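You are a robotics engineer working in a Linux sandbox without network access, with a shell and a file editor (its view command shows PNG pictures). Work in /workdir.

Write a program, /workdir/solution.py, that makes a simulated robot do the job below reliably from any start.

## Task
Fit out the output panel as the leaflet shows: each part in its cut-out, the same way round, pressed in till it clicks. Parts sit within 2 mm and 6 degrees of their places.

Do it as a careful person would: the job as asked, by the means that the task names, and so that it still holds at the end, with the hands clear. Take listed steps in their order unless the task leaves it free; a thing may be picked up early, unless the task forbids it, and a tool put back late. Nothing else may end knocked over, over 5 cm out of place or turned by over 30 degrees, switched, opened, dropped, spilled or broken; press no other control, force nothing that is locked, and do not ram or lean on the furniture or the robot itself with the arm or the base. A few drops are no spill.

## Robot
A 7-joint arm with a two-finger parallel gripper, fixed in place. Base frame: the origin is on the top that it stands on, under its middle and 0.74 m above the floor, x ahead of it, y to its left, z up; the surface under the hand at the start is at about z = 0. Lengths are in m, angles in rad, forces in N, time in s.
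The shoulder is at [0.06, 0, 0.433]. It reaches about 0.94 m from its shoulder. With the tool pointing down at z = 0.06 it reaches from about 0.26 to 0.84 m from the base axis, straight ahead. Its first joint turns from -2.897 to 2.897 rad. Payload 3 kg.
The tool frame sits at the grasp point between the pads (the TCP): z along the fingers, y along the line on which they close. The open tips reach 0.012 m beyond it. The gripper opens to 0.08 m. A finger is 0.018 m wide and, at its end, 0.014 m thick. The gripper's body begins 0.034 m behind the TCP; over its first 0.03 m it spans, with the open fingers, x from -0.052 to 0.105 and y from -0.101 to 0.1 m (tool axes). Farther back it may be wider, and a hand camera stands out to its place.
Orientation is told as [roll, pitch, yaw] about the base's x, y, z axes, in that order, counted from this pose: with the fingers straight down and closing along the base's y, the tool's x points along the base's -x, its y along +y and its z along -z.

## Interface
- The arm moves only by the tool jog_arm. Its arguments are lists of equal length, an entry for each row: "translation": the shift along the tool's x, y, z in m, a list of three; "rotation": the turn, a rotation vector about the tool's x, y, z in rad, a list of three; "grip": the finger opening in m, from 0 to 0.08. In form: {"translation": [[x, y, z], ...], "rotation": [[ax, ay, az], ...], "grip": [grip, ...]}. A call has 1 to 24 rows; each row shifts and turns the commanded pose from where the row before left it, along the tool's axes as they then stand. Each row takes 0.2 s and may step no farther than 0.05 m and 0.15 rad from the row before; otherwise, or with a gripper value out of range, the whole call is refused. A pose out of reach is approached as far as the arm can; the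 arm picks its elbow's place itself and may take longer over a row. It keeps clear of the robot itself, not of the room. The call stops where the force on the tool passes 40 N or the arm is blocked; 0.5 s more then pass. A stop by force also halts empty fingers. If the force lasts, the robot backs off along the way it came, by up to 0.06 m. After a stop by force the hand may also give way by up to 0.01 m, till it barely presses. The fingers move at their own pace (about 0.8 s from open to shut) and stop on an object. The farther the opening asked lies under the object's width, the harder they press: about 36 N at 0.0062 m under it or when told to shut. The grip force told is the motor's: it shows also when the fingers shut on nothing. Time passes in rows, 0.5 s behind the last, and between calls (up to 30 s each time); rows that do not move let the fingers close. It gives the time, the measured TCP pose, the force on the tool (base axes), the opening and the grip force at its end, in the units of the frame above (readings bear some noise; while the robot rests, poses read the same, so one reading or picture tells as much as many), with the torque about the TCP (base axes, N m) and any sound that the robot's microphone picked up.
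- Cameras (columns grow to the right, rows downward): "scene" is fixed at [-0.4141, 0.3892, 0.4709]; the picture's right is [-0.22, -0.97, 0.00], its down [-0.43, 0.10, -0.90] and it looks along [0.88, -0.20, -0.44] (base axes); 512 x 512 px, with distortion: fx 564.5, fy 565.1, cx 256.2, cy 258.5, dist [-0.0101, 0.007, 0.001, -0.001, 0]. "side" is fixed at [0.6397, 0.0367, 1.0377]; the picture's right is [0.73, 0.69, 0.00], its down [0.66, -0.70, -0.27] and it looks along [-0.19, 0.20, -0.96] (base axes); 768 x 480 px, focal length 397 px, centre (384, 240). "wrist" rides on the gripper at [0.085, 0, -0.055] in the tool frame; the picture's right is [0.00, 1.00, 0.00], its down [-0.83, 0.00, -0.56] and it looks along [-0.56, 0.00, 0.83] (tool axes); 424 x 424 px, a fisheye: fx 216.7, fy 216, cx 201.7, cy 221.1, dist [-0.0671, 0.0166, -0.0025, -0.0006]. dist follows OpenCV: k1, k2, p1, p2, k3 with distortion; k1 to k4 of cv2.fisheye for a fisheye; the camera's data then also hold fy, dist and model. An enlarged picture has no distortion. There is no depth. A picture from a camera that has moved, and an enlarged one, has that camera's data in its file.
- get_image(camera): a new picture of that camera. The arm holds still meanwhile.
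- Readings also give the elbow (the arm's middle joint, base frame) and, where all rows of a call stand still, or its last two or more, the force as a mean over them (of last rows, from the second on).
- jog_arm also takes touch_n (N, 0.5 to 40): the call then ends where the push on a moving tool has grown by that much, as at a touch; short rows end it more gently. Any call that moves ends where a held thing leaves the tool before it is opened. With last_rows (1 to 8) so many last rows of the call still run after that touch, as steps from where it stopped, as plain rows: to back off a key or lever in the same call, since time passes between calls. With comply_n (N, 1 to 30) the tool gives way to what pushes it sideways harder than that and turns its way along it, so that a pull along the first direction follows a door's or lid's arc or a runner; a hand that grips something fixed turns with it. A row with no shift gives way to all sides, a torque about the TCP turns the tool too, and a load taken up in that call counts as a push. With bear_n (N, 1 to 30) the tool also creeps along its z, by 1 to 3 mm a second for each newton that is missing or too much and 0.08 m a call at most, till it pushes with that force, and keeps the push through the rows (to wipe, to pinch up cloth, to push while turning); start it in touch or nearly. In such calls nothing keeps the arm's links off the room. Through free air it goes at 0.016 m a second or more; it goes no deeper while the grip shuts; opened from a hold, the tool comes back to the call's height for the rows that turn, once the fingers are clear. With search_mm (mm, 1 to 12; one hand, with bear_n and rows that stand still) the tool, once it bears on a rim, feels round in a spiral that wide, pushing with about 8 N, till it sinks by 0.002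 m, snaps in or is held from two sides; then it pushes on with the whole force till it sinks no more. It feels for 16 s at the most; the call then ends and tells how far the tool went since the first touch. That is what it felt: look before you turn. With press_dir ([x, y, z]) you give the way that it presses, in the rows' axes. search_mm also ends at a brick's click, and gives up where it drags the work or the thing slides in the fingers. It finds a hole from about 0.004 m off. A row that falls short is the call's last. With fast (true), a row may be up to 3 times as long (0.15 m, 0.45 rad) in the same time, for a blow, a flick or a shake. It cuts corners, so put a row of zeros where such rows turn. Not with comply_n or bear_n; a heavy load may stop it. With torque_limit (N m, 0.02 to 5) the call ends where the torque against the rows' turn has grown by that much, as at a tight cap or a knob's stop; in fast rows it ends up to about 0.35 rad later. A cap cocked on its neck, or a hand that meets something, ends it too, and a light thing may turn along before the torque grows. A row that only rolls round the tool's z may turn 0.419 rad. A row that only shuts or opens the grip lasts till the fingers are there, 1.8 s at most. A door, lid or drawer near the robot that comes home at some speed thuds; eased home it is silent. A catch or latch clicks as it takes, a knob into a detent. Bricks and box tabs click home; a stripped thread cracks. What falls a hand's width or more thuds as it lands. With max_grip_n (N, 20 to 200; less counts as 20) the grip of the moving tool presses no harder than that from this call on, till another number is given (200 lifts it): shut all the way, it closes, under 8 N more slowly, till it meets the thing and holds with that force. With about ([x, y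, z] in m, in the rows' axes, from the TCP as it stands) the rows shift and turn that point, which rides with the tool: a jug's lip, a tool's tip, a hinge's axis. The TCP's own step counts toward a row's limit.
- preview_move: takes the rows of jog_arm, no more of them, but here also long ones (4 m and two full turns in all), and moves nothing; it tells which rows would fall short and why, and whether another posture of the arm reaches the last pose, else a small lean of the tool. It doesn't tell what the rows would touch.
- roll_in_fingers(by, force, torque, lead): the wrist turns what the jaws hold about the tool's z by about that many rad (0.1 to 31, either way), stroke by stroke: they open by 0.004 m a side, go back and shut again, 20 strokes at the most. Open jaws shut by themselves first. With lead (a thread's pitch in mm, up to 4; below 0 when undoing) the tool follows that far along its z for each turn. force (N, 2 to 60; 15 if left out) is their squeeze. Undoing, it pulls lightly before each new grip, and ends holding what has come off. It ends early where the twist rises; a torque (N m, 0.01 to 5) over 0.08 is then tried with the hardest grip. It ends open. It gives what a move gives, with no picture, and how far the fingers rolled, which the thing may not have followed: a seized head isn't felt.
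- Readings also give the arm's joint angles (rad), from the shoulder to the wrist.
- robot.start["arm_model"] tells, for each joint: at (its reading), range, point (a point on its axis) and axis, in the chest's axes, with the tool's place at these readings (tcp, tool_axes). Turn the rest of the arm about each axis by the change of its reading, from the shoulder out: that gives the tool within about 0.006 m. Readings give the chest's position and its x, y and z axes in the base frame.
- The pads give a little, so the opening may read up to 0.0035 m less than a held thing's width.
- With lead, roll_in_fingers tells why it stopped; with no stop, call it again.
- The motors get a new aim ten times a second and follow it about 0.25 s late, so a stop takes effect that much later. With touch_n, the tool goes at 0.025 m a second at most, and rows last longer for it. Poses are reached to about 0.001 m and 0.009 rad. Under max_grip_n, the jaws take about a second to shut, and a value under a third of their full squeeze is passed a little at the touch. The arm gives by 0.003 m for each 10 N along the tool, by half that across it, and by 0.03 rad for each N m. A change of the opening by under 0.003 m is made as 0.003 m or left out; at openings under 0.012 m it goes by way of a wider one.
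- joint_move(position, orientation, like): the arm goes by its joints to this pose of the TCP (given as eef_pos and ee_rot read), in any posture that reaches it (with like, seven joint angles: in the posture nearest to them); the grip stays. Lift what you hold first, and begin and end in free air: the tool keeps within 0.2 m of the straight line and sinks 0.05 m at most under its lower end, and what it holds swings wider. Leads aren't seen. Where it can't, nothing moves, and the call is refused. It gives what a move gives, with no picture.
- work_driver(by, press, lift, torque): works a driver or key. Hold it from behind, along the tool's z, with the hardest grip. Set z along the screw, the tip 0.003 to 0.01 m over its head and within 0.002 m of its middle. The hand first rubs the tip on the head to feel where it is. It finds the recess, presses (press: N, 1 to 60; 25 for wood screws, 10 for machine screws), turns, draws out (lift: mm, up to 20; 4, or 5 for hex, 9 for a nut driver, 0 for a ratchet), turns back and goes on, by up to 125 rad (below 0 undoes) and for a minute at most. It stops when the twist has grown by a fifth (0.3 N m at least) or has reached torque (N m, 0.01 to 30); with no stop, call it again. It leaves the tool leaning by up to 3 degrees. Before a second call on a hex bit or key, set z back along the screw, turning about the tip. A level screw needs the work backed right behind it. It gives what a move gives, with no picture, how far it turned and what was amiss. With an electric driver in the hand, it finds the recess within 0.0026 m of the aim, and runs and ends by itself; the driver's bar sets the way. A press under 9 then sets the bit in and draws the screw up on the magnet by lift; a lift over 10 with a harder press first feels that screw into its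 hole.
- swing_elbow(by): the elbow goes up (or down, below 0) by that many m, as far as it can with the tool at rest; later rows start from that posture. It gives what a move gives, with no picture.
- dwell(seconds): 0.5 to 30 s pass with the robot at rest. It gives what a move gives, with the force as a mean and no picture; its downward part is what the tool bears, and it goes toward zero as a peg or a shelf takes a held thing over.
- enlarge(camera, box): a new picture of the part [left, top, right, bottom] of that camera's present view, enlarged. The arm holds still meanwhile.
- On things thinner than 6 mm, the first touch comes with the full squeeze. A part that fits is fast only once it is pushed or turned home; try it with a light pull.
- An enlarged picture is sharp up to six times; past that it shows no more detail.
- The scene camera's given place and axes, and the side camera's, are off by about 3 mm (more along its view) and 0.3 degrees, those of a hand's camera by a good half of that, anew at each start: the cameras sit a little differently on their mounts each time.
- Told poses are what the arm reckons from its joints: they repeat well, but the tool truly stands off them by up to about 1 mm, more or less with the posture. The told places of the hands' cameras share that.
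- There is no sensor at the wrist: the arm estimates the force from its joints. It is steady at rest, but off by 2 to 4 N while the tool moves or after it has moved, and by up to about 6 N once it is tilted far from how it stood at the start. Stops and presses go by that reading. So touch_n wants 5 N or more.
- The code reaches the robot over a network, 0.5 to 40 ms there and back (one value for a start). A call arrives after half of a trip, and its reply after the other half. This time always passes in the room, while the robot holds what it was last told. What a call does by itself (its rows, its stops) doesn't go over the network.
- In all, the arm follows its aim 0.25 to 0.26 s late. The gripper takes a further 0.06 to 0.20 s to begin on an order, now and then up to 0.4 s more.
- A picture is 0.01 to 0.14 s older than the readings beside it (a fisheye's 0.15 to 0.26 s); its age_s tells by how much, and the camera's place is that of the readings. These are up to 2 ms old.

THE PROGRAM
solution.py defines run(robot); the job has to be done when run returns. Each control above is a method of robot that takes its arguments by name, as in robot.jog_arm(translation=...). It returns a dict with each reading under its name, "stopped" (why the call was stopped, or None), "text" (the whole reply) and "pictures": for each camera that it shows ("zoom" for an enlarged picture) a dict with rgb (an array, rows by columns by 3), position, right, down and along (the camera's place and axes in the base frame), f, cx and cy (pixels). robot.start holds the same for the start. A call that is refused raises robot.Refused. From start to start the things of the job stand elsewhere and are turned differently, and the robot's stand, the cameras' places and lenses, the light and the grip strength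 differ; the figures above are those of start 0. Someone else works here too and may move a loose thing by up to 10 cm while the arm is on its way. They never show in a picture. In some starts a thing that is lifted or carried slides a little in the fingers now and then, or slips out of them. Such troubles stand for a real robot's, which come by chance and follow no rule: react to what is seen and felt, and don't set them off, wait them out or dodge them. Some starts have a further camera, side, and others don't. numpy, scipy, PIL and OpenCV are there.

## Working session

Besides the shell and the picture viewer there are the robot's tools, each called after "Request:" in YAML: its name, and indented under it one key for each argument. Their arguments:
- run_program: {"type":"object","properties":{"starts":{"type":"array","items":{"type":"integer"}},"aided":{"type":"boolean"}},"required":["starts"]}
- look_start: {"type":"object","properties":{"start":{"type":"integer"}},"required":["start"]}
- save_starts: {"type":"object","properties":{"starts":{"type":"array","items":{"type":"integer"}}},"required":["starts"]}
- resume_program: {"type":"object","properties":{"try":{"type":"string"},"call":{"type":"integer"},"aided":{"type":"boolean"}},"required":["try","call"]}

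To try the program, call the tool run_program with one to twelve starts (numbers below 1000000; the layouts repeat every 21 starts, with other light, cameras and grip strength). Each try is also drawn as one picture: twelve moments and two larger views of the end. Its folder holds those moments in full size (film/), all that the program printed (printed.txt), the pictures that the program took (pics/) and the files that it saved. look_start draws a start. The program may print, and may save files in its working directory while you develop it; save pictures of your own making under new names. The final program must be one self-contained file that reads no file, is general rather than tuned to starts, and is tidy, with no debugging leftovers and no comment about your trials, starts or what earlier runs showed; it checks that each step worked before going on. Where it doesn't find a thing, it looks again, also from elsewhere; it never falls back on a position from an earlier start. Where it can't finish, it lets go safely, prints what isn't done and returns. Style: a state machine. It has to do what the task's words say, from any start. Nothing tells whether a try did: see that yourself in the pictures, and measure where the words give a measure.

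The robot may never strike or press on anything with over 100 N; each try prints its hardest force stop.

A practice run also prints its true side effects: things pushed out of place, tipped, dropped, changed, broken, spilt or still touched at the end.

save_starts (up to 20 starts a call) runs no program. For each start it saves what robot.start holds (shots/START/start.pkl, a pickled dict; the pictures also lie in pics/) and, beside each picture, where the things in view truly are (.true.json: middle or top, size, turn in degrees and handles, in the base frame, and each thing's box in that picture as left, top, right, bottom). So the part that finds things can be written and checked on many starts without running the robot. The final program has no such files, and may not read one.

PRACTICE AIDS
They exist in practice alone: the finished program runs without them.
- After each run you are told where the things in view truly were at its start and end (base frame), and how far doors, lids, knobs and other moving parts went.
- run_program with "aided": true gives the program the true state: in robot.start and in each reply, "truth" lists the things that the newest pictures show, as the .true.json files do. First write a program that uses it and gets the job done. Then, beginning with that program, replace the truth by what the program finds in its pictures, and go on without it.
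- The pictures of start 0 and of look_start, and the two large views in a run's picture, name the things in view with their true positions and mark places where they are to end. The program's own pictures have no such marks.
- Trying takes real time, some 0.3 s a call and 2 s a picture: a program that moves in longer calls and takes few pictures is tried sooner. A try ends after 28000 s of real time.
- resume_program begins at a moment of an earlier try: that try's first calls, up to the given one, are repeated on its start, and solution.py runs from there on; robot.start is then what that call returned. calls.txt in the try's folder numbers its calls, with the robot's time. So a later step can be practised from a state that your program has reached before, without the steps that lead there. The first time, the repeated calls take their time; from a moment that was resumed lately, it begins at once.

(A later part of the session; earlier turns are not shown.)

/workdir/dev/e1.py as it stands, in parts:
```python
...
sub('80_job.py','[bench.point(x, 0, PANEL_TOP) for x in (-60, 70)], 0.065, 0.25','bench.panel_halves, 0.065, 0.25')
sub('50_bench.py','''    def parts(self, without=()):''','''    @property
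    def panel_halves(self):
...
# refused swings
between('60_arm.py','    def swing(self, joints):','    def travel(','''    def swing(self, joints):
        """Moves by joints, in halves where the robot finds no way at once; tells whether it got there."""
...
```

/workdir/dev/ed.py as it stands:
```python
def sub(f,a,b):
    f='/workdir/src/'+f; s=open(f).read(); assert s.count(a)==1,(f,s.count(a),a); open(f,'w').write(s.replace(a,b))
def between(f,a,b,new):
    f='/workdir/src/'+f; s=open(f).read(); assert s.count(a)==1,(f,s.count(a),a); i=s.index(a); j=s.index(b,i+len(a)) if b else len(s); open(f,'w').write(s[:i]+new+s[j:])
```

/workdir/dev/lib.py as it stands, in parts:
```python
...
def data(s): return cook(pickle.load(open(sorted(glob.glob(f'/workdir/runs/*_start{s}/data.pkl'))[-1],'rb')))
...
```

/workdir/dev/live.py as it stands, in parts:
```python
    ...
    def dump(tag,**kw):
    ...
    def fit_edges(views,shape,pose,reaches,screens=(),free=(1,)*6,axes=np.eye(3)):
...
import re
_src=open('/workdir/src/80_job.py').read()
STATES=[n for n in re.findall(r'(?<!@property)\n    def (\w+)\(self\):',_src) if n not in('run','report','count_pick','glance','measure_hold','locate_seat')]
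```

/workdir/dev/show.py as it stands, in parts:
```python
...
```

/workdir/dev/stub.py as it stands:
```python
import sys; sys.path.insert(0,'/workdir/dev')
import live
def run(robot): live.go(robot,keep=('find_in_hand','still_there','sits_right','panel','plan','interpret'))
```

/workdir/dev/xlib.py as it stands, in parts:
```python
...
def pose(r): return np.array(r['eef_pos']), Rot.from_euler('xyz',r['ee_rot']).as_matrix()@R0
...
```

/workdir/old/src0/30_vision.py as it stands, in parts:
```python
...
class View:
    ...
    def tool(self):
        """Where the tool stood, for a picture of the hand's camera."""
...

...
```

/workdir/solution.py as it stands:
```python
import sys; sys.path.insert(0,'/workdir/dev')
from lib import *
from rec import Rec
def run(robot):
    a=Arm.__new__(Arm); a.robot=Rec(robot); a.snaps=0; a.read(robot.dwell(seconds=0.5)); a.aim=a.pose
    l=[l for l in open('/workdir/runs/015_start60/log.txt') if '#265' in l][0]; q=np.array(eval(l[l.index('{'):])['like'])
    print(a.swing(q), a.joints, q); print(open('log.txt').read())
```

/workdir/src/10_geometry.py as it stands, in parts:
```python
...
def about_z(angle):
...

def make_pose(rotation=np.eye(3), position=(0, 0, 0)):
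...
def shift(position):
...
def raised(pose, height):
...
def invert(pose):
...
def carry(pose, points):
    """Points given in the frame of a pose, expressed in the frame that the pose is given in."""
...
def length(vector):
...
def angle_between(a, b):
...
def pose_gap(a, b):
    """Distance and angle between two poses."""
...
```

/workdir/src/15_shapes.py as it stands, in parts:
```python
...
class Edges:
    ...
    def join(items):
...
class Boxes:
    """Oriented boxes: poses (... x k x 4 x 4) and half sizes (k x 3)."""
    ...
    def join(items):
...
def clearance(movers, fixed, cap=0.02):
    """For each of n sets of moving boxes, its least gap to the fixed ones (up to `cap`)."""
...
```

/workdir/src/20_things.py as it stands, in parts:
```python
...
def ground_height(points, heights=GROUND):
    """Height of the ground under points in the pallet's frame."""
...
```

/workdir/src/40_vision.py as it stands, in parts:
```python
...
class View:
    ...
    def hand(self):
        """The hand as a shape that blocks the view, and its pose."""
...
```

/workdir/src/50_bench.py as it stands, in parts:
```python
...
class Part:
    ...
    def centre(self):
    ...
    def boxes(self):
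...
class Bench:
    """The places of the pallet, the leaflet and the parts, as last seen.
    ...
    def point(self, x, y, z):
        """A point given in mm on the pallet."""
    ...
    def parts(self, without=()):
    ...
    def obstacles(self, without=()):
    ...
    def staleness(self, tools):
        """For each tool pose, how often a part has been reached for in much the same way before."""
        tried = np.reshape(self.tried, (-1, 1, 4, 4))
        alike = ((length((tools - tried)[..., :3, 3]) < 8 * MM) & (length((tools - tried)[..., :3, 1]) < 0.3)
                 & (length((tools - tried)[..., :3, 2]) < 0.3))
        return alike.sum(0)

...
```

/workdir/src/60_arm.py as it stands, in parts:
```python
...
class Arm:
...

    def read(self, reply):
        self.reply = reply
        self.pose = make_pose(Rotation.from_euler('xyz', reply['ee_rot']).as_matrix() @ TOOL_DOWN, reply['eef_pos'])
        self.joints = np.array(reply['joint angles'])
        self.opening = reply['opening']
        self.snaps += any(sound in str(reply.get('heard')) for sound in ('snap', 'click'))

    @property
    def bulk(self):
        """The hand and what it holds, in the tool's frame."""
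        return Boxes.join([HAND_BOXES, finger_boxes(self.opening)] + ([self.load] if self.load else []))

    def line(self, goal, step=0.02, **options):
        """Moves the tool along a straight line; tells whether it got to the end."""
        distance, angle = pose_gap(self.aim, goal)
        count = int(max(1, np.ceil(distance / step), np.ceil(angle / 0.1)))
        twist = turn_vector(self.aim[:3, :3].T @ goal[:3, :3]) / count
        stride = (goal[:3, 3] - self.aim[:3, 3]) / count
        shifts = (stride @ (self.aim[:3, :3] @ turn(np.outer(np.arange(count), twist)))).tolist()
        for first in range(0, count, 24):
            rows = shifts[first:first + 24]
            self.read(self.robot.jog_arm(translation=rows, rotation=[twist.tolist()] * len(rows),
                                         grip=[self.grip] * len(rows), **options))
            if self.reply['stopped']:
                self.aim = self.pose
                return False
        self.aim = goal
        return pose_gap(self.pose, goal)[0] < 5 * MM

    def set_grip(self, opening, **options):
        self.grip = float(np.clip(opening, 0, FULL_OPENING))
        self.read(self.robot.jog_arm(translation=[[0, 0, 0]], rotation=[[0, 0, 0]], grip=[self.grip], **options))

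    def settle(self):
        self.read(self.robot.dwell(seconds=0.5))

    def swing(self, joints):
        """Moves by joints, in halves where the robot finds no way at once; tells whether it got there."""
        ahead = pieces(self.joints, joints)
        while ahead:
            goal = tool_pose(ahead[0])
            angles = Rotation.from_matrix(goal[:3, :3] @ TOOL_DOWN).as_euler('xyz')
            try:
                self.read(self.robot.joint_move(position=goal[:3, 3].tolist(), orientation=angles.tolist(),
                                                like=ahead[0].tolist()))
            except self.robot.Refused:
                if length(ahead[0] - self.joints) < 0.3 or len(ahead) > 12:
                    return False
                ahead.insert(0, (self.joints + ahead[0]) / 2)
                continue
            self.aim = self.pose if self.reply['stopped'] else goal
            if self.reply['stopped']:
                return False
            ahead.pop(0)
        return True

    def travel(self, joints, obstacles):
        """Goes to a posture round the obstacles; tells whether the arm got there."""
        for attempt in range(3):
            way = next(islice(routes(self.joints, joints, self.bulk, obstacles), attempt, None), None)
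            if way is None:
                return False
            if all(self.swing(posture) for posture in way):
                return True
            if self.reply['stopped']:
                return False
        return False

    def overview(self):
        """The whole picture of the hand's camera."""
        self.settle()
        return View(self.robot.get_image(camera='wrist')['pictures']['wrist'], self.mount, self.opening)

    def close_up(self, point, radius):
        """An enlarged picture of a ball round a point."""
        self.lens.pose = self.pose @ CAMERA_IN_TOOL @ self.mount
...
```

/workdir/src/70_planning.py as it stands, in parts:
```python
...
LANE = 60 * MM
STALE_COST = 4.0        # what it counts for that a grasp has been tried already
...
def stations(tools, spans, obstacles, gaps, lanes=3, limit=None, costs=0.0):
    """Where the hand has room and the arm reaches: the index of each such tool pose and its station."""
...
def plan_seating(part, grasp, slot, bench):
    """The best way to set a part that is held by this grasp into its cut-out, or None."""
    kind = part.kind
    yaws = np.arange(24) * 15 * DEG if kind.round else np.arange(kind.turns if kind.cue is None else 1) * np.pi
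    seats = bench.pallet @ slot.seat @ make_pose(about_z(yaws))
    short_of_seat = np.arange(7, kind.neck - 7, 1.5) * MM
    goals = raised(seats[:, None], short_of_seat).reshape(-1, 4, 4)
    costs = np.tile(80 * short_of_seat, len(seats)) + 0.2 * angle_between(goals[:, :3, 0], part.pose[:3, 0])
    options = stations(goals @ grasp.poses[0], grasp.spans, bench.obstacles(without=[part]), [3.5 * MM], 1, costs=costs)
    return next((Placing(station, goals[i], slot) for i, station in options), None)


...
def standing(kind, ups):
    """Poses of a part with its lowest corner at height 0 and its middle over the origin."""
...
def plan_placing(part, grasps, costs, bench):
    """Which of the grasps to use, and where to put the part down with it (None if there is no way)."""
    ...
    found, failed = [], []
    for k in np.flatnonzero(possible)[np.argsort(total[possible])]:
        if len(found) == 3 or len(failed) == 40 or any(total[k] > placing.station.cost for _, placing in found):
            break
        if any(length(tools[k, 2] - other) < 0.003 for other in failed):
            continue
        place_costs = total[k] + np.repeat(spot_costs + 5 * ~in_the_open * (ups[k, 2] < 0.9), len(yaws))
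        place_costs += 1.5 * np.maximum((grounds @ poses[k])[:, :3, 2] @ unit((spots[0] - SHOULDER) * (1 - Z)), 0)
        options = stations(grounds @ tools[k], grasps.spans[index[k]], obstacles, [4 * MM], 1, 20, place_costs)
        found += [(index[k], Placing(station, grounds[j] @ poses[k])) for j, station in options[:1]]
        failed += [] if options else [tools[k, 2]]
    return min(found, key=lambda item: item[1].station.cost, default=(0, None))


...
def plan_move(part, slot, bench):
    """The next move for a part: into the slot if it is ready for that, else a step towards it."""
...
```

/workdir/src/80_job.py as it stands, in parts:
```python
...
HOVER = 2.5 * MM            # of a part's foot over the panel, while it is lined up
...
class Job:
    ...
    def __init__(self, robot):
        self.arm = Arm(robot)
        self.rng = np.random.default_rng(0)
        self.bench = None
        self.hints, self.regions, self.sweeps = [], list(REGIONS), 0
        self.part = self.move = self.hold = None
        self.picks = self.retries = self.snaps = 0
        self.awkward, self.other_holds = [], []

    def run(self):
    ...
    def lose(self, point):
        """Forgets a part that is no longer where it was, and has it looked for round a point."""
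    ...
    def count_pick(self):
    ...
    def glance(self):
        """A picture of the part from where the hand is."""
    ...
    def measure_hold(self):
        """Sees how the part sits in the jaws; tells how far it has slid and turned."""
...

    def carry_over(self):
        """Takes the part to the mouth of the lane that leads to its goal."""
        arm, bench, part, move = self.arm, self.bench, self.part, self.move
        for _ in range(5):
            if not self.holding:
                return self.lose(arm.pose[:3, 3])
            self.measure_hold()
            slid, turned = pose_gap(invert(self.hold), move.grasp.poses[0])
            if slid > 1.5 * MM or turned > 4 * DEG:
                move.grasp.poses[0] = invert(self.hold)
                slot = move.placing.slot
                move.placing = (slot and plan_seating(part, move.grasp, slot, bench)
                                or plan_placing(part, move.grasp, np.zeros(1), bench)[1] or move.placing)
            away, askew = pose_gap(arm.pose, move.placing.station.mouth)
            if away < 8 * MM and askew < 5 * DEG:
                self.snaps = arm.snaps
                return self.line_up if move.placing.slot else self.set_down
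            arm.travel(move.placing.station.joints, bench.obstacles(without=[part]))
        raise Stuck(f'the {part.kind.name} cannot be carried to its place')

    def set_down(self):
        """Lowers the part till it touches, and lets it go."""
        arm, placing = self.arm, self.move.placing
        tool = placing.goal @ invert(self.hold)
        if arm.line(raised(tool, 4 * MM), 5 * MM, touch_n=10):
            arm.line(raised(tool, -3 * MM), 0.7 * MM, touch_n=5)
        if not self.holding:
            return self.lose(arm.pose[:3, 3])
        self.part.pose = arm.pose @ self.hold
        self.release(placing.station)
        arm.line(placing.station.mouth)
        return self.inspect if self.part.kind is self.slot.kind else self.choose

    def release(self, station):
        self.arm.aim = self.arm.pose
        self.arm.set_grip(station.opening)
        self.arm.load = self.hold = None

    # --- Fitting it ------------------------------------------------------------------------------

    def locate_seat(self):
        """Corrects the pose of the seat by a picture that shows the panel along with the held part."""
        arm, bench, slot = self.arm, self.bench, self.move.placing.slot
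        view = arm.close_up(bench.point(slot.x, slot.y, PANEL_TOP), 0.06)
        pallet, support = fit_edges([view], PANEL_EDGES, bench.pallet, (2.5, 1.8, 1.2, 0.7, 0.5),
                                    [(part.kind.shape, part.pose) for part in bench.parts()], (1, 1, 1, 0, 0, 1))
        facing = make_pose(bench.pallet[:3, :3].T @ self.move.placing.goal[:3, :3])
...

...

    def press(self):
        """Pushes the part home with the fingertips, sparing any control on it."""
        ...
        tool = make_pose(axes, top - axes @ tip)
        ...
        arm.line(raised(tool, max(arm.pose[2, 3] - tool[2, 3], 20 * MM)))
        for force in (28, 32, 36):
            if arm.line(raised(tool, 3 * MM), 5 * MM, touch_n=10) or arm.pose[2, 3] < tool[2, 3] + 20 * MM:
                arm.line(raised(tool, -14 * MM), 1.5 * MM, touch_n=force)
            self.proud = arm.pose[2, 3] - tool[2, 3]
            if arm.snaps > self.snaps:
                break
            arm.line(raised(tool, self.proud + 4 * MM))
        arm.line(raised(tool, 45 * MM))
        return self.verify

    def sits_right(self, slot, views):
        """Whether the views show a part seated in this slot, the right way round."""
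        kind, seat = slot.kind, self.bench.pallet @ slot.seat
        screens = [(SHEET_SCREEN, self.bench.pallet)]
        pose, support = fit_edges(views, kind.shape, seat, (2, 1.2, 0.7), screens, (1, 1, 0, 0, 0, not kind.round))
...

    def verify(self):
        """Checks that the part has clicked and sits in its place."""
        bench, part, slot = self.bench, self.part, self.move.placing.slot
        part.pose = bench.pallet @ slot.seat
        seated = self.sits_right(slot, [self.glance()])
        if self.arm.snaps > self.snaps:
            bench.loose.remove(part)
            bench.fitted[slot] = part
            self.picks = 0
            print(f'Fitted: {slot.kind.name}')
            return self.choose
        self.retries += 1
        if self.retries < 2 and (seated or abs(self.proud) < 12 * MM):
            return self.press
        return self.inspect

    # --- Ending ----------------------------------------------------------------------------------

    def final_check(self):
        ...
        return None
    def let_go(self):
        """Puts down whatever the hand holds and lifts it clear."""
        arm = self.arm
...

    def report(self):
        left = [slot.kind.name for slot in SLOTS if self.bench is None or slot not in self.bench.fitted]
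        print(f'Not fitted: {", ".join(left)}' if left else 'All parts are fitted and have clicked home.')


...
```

Request:
resume_program:
  try: "015_start60"
  call: 264

```text
start 60: the program ran to its end; ended at 359 s after 4 calls; force stops 0; side effects: fp usb is still touched; picture: runs/017_start60/film.png
truly, at the start (base frame, m): mains outlet middle [0.332, 0.098, 0.028], turned 85.0 degrees; mains outlet middle [0.17, 0.217, 0.028], turned -143.0 degrees; volt meter middle [0.856, 0.035, 0.024], turned -20.0 degrees; charging module middle [0.869, 0.209, 0.015], turned 116.0 degrees; rocker switch middle [0.795, 0.195, 0.031], turned 0.0 degrees; reset breaker middle [0.759, 0.244, 0.024], turned -105.0 degrees; pilot lamp middle [0.839, 0.106, 0.022], turned 141.0 degrees; output panel middle [0.505, 0.14, 0.042], turned 0.0 degrees; output panel pallet middle [0.505, 0.14, 0.023], turned 0.0 degrees
truly, at the end (base frame, m): mains outlet middle [0.415, 0.138, 0.038], turned 0.0 degrees; mains outlet middle [0.473, 0.138, 0.038], turned 0.0 degrees; volt meter middle [0.541, 0.162, 0.039], turned 0.0 degrees; charging module middle [0.506, -0.095, 0.078], turned -53.0 degrees; rocker switch middle [0.795, 0.195, 0.031], turned 0.0 degrees; reset breaker middle [0.759, 0.244, 0.024], turned -105.0 degrees; pilot lamp middle [0.839, 0.106, 0.022], turned 141.0 degrees; output panel middle [0.505, 0.14, 0.042], turned 0.0 degrees; output panel pallet middle [0.505, 0.14, 0.023], turned 0.0 degrees
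True [-0.215  0.707  0.04   1.984 -0.143  1.058 -3.208] [-0.211  0.707  0.038  1.984 -0.143  1.06  -3.207]
  #1 joint_move REFUSED it found no way there; nothing moved {'position': [0.5148259679752254, -0.09515061404197209, 0.09022309517610022], 'orientation': [-1.2207745925252311e-09, -0.6108652381980157, -3.1415926518895856], 'like': [-0.21106859972489694, 0.7069618222500944, 0.037881834839177356, 1.9840435414226472, -0.14272461065032, 1.0599559496659126, -3.2072322705225167]}
  #2 joint_move t=356.6 real=1+2.2 {} [0.4981, -0.0999, 0.0813] F=[1.6, -1.4, -1.7] op=0.0163 dq=0.01 q=[0.02, 0.7, -0.06, 2.1, -0.62, 1.0, -1.77] 
  #3 joint_move t=359.2 real=3+2.2 {} [0.5146, -0.0953, 0.0902] F=[0.2, 0.0, -1.7] op=0.0163 dq=0.00 q=[-0.21, 0.71, 0.04, 1.98, -0.14, 1.06, -3.21]
```

```bash
cd /workdir/dev; cat > e2.py <<'E'
from ed import *
F='80_job.py'
sub(F,'''        self.part = self.move = self.hold = None
        self.picks = self.retries = self.snaps = 0
        self.awkward, self.other_holds = [], []
''','''        self.awkward = []                       # where the parts lie that the hand could not get at
        self.part = self.move = None
        self.hold, self.other_holds = None, []  # the held part's pose in the tool's frame
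        self.pallet = None                      # as it shows from over the cut-out in hand
        self.proud = 0.0                        # by how much a pressed part stands over its seat
        self.picks = self.presses = self.snaps = 0
''')
between(F,'    def carry_over(self):','    def set_down(self):','''    def carry_over(self):
        """Takes the part to the mouth of the lane that leads to its goal."""
        arm, bench, part, move = self.arm, self.bench, self.part, self.move
        failures = 0
        for _ in range(6):
            if not self.holding:
                return self.lose(arm.pose[:3, 3])
            self.measure_hold()
            slid, turned = pose_gap(invert(self.hold), move.grasp.poses[0])
            if failures > 1 or slid > 1.5 * MM or turned > 4 * DEG:
                move.grasp.poses[0] = invert(self.hold)
                slot = move.placing.slot if failures < 2 else None
                move.placing = (slot and plan_seating(part, move.grasp, slot, bench)
                                or plan_placing(part, move.grasp, np.zeros(1), bench)[1] or move.placing)
            station = move.placing.station
            away, askew = pose_gap(arm.pose, station.mouth)
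            if away < 8 * MM and askew < 5 * DEG:
                return self.line_up if move.placing.slot else self.set_down
            if not arm.travel(station.joints, bench.obstacles(without=[part])) and self.holding:
                bench.tried.append(station.tool)
                failures += 1
        self.put_down_here()
        return self.lose(arm.pose[:3, 3])

''')
sub(F,'''    def release(self, station):
        self.arm.aim = self.arm.pose
        self.arm.set_grip(station.opening)
        self.arm.load = self.hold = None
''','''    def release(self, opening):
        self.arm.aim = self.arm.pose
        self.arm.set_grip(opening)
        self.arm.load = self.hold = None

    def put_down_here(self):
        """Lowers what the hand holds till it touches, and lifts the empty hand."""
        arm = self.arm
        if self.hold is not None and self.holding:
            arm.line(raised(arm.pose, -arm.pose[2, 3]), 2 * MM, touch_n=6)
            self.release(arm.opening + 10 * MM)
        arm.line(raised(arm.pose, LANE), 5 * MM, touch_n=10)
''')
sub(F,'''        self.release(placing.station)
        arm.line(placing.station.mouth)''','''        self.release(placing.station.opening)
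        arm.line(placing.station.mouth)''')
between(F,'    def locate_seat(self):','    def press(self):','''    @property
    def seat(self):
        """The pose that the part is to have in its cut-out."""
        placing = self.move.placing
        facing = make_pose(self.bench.pallet[:3, :3].T @ placing.goal[:3, :3])
        return self.pallet @ placing.slot.seat @ facing

    def sight_panel(self, heights, reaches):
        """Corrects the panel's place by a picture that shows it along with the held part."""
        bench, slot = self.bench, self.move.placing.slot
        view = self.arm.close_up(bench.point(slot.x, slot.y, PANEL_TOP), 0.06)
        screens = [(part.kind.shape, part.pose) for part in bench.parts()]
        pallet, support = max((fit_edges([view], PANEL_EDGES, raised(self.pallet, height * MM), reaches, screens,
                                         (1, 1, 1, 0, 0, 1)) for height in heights), key=lambda fit: fit[1])
        if support > 0.65:
            self.pallet = pallet

    def line_up(self):
        """Holds the part just over its cut-out."""
        arm = self.arm
        self.pallet, self.snaps = self.bench.pallet, arm.snaps
        self.sight_panel((0, -2.5, 2.5), (2.5, 1.8, 1.2, 0.7, 0.5))
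        for _ in range(3):
            arm.line(raised(self.seat, self.part.kind.neck * MM + HOVER) @ invert(self.hold), 5 * MM, touch_n=10)
            if not self.holding:
                return self.lose(arm.pose[:3, 3])
            slid, turned = self.measure_hold()
            if slid > 3 * MM or turned > 6 * DEG:
                break
            self.sight_panel((0,), (1.5, 1, 0.7, 0.5))
            if length((self.part.pose - self.seat)[:2, 3]) < 2 * MM:
                return self.insert
        return self.back_off

    def back_off(self):
        """Lifts the part off the panel again, for a new start."""
        self.count_pick()
        self.arm.line(raised(self.arm.pose, 40 * MM))
        return self.carry_over

    def insert(self):
        """Lowers the part into the cut-out, feeling for it if need be; lets go only once it is well inside."""
        arm, placing = self.arm, self.move.placing
        seated = self.seat @ invert(self.hold)
        on_rim = raised(seated, self.part.kind.neck * MM)
        goal = raised(seated, (placing.goal - self.bench.pallet @ placing.slot.seat)[2, 3])
        deep_enough = max(goal[2, 3] + 3 * MM, on_rim[2, 3] - 9 * MM)
        arm.line(raised(on_rim, HOVER))
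        arm.line(goal, 1.5 * MM, touch_n=12)
        if self.holding and arm.pose[2, 3] > deep_enough:
            arm.feel_for_hole()
        if not self.holding:
            return self.lose(arm.pose[:3, 3])
        if arm.pose[2, 3] > deep_enough or length((arm.pose - goal)[:2, 3]) > 6 * MM:
            return self.back_off
        self.release(placing.station.opening)
        arm.line(raised(arm.pose, 22 * MM))
        self.presses = 0
        return self.press

''')
between(F,'''        for force in (28, 32, 36):''','    def sits_right(','''        for force in (28, 32, 36):
            arm.line(raised(tool, 3 * MM), 3 * MM, touch_n=8)
            inside = arm.pose[2, 3] - tool[2, 3] < (kind.neck - 4) * MM
            if inside:
                arm.line(raised(tool, -14 * MM), 1.5 * MM, touch_n=force)
            self.proud = arm.pose[2, 3] - tool[2, 3]
            if arm.snaps > self.snaps or not inside:
                break
            arm.line(raised(tool, self.proud + 4 * MM))
        self.presses += 1
        arm.line(raised(tool, 45 * MM))
        return self.verify

''')
between(F,'    def verify(self):','    # --- Ending','''    def verify(self):
        """Checks by sound, depth and sight that the part is home."""
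        bench, part, slot = self.bench, self.part, self.move.placing.slot
        part.pose = bench.pallet @ slot.seat
        clicked, flush = self.arm.snaps > self.snaps, self.proud < 2 * MM
        in_place = self.sits_right(slot, [self.glance()])
        if clicked and (flush or in_place) or flush and in_place and self.presses > 1:
            bench.loose.remove(part)
            bench.fitted[slot] = part
            self.picks = 0
            print(f'Fitted: {slot.kind.name}' + ('' if clicked else ' (no click was heard)'))
            return self.choose
        if self.presses < 2 and self.proud < 12 * MM:
            return self.press
        part.pose = raised(part.pose, max(self.proud, 0))
        return self.inspect

''')
between(F,'''        """Puts down whatever the hand holds and lifts it clear."""''','    def report(','''        self.put_down_here()
        return None

''')
sub(F,"'All parts are fitted and have clicked home.'","'All parts are fitted.'")
sub('60_arm.py','''    def settle(self):''','''    def feel_for_hole(self):
        """Bears down lightly and feels round till what the hand holds sinks in."""
        self.read(self.robot.jog_arm(translation=[[0, 0, 0]] * 2, rotation=[[0, 0, 0]] * 2, grip=[self.grip] * 2,
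                                     bear_n=10, search_mm=4, press_dir=(-self.pose[2, :3]).tolist()))
        self.aim = self.pose

    def settle(self):''')
P='70_planning.py'
sub(P,'''    costs = np.tile(80 * short_of_seat, len(seats)) + 0.2 * angle_between(goals[:, :3, 0], part.pose[:3, 0])
    options = stations(goals @ grasp.poses[0], grasp.spans,''','''    tools = goals @ grasp.poses[0]
    costs = (np.tile(80 * short_of_seat, len(seats)) + 0.2 * angle_between(goals[:, :3, 0], part.pose[:3, 0])
             + STALE_COST * bench.staleness(tools))
    options = stations(tools, grasp.spans,''')
sub(P,'''        options = stations(grounds @ tools[k],''','''        place_costs += STALE_COST * bench.staleness(grounds @ tools[k])
        options = stations(grounds @ tools[k],''')
sub('50_bench.py','how often a part has been reached for in much the same way before','how often much the same has been tried before')
E
python e2.py; sed -i "s/'measure_hold','locate_seat')/'measure_hold','put_down_here')/" live.py; grep -h 'line ok' -B1 ../runs/015*/log.txt | grep -A1 "snap" | grep 'line ok' | sed -E 's/.*err=\[ *//' | awk '{print $3-14}' | sort -n | tr '\n' ' '
```

```text
-1.51 -0.72 -0.64 -0.62 -0.56 -0.54 -0.41 -0.33 -0.31 -0.23 -0.22 -0.19 -0.15 -0.13 -0.09 -0.08 -0.06 -0.05 -0.02 0 0.04 0.04 0.06 0.08 0.09 0.1 0.17 0.32 0.34 0.39 0.44 0.46 0.54 0.6 0.61 0.63 0.72 0.79 0.8 0.84 0.85 0.86 0.91 0.96 1.07 1.07 1.07 1.1 1.16 1.17 1.19 1.29 1.75 3.79 
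```

```bash
cd /workdir/dev; python - <<'E'
from ed import *
sub('80_job.py','if self.presses < 2 and self.proud < 12 * MM:','if self.presses < 2:')
E
cat p4.py; cat p6.py | head -40
```

```text
from lib import *
R=pickle.load(open('poses.pkl','rb'))
def settle(kind,goal):
    up=goal[2,:3]
    if up[2]>0.9: return make_pose(about_z(np.arctan2(goal[1,0],goal[0,0])),goal[:3,3]*[1,1,0]+Z*carry(goal,kind.shape.corners)[:,2].min())
    return goal
for s in eval(sys.argv[1]):
    D=data(s); b=Bench(D['pallet']); b.leaflet=D['leaflet']; b.loose=[Part(BYNAME[t['name']],p,True) for (t,V),p in zip(D['parts'],R[s])]
    b.loose.sort(key=lambda p:KINDS.index(p.kind)); out=[]; t0=time.time()
    for part,slot in zip(list(b.loose),SLOTS):
        txt=f'{part.kind.name.split()[-1][:3]}{part.tilt/DEG:.0f}:'
        for step in range(4):
            m=plan_move(part,slot,b)
            if m and m.placing.slot: txt+=f'F{m.cost:.0f}'; break
            if not m: txt+='NONE!!!!'; break
            m.goal=m.placing.goal; m.place=m.placing.station; G=invert(m.goal)@m.place.tool; tw=pose_gap(part.pose@G,m.pick.tool)[1]/DEG
            txt+=('ax' if abs(G[2,1])>.5 else '')+(f'tw{tw:.0f}' if tw>1 else '')+f'>{angle_between(m.goal[:3,2],Z)/DEG:.0f}'+('^' if carry(m.goal,part.kind.shape.corners)[:,2].min()>.008 else '')+f'({m.pick.cost:.0f},{m.place.cost%10:.0f}) '
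            part.pose=settle(part.kind,m.goal)
        out.append(txt); b.loose.remove(part); b.fitted[slot]=Part(slot.kind,b.pallet@slot.seat)
    print(s,' | '.join(out),round(time.time()-t0),flush=True)
from lib import *
import lib
R=pickle.load(open('poses.pkl','rb'))
for s,kind in ((1,LAMP),(14,LAMP),(19,BREAKER),(9,BREAKER)):
    D=data(s); b=Bench(D['pallet']); b.leaflet=D['leaflet']; b.loose=[Part(BYNAME[t['name']],p,True) for (t,V),p in zip(D['parts'],R[s]) if KINDS.index(BYNAME[t['name']])>=KINDS.index(kind)]
    part=[p for p in b.loose if p.kind is kind][0]; ob=b.obstacles([part]); r=(part.centre-SHOULDER)[:2]
    print('==',s,kind.name,'pallet xy',(carry(invert(b.pallet),part.centre)/MM).round(),'axis',(b.pallet[:3,:3].T@part.pose[:3,2]).round(2),'r',length(r).round(3),'reach dir',(b.pallet[:2,:2].T@unit(r)).round(2),'others',[((p.centre-part.centre)@b.pallet[:3,:3]/MM).round() for p in b.loose if p is not part])
    st=lib.stations; pp=lib.plan_placing
    def stations(tools,spans,ob,gaps,*a,**k):
        o=st(tools,spans,ob,gaps,*a,**k)
        if len(gaps)>1:
            room=hand_room(tools,spans,min(gaps),ob); ok=np.isfinite(best_postures(tools)[1]); print('   picks',len(tools),'room',(room>0).sum(),'reach',ok.sum(),'both',((room>0)&ok).sum(),'best room reachable',(room[ok].max()/MM).round(1) if ok.any() else None,'stations',len(o))
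        return o
    lib.stations=stations; print('  ->',plan_transfer(part,b) is not None); lib.stations=st
```

```bash
cd /workdir/dev; cat > p7.py <<'E'
from lib import *
R=pickle.load(open('poses.pkl','rb')); rng=np.random.default_rng(int(sys.argv[2]))
def settle(kind,goal):
    up=goal[2,:3]
    if up[2]>0.9: return make_pose(about_z(np.arctan2(goal[1,0],goal[0,0])),goal[:3,3]*[1,1,0]+Z*carry(goal,kind.shape.corners)[:,2].min())
    return goal
def random_pose(part,b):
    k=part.kind
    while True:
        u=rng.random()
        if u<0.25: up=Z
        elif u<0.4 and k in(OUTLET,METER,MODULE): up=-Z
        else:
            a=rng.integers(4)*np.pi/2; i=int(round(a/(np.pi/2)))%2; d=(np.resize(k.flange,2)[i]-np.resize(k.body,2)[i])/2; t=np.arctan2(d,k.neck-3)
            up=np.array([np.cos(a)*np.cos(t),np.sin(a)*np.cos(t),np.sin(t)])
        P=make_pose(about_z(rng.random()*6.28))@standing(k,up[None])[0]
        a=rng.random()*6.28; xy=carry(invert(b.pallet),part.centre)+rng.uniform(.03,.1)*np.array([np.cos(a),np.sin(a),0]); xy[2]=0
        pts=carry(shift(xy)@P,k.shape.corners); h=ground_height(np.vstack([pts,xy]))
        if np.ptp(h)>0 or h[0]>.03: continue
        P=b.pallet@shift(xy+h[0]*Z)@P
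        ob=Boxes.join([STAND_BOXES,LEAFLET_BOXES.at(b.leaflet)]+[p.boxes for p in b.parts([part])])
        if clearance(k.boxes.at(P[None]),ob)[0]<5*MM or length(P[:2,3])>0.9: continue
        return P
bad=[]; n=0
for s in eval(sys.argv[1]):
    D=data(s); b=Bench(D['pallet']); b.leaflet=D['leaflet']; b.loose=[Part(BYNAME[t['name']],p,True) for (t,V),p in zip(D['parts'],R[s])]
    b.loose.sort(key=lambda p:KINDS.index(p.kind)); out=[]; t0=time.time()
    for part,slot in zip(list(b.loose),SLOTS):
        part.pose=random_pose(part,b); n+=1
        txt=f'{part.kind.name.split()[-1][:3]}{part.tilt/DEG:.0f}'
        for step in range(5):
            m=plan_move(part,slot,b)
            if m and m.placing.slot: break
            if not m:
                print(s,txt,'step',step,'NONE at',(carry(invert(b.pallet),part.centre)/MM).round(),'base',part.centre.round(2),'r',length((part.centre-SHOULDER)[:2]).round(2),flush=True)
                bad.append((s,part.kind.name,part.pose,[(p.kind.name,p.pose) for p in b.loose if p is not part],len(b.fitted))); break
            part.pose=settle(part.kind,m.placing.goal)
        else: print(s,txt,'LOOP')
        b.loose.remove(part); b.fitted[slot]=Part(slot.kind,b.pallet@slot.seat)
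print(len(bad),'of',n); pickle.dump(bad,open(f'bad{sys.argv[2]}.pkl','wb'))
E
export OMP_NUM_THREADS=1 OPENBLAS_NUM_THREADS=1; (timeout 560 python p7.py SETS 1 > /tmp/p7a.txt 2>&1 &); timeout 560 python p7.py SETS 2; sleep 10; cat /tmp/p7a.txt
```

```text
1 lam85 step 0 NONE at [286. 198.   8.] base [0.79 0.39 0.01] r 0.83
8 met180 step 0 NONE at [228. 199.  13.] base [0.73 0.34 0.01] r 0.75
14 swi85 step 0 NONE at [314. 157.  12.] base [0.82 0.35 0.01] r 0.84
3 of 140
1 lam0 step 0 NONE at [252. 229.  17.] base [0.76 0.42 0.02] r 0.81
7 swi0 step 0 NONE at [293. 184.  16.] base [0.75 0.48 0.02] r 0.84
14 swi85 step 0 NONE at [284. 223.  15.] base [0.79 0.41 0.01] r 0.84
18 mod180 step 0 NONE at [324. 142.  15.] base [0.83 0.28 0.01] r 0.82
4 of 140
```

```bash
cd /workdir; cp dev/stub.py solution.py; python -c "
import sys; sys.path.insert(0,'dev'); import live; print(live.STATES)"; rm -rf runs/014*/pics runs/016* runs/017*
```

```text
['rise', 'locate_pallet', 'locate_leaflet', 'measure_panel', 'choose', 'search', 'inspect', 'plan', 'reach', 'withdraw', 'grip', 'carry_over', 'set_down', 'line_up', 'back_off', 'insert', 'press', 'verify', 'final_check', 'let_go']
```

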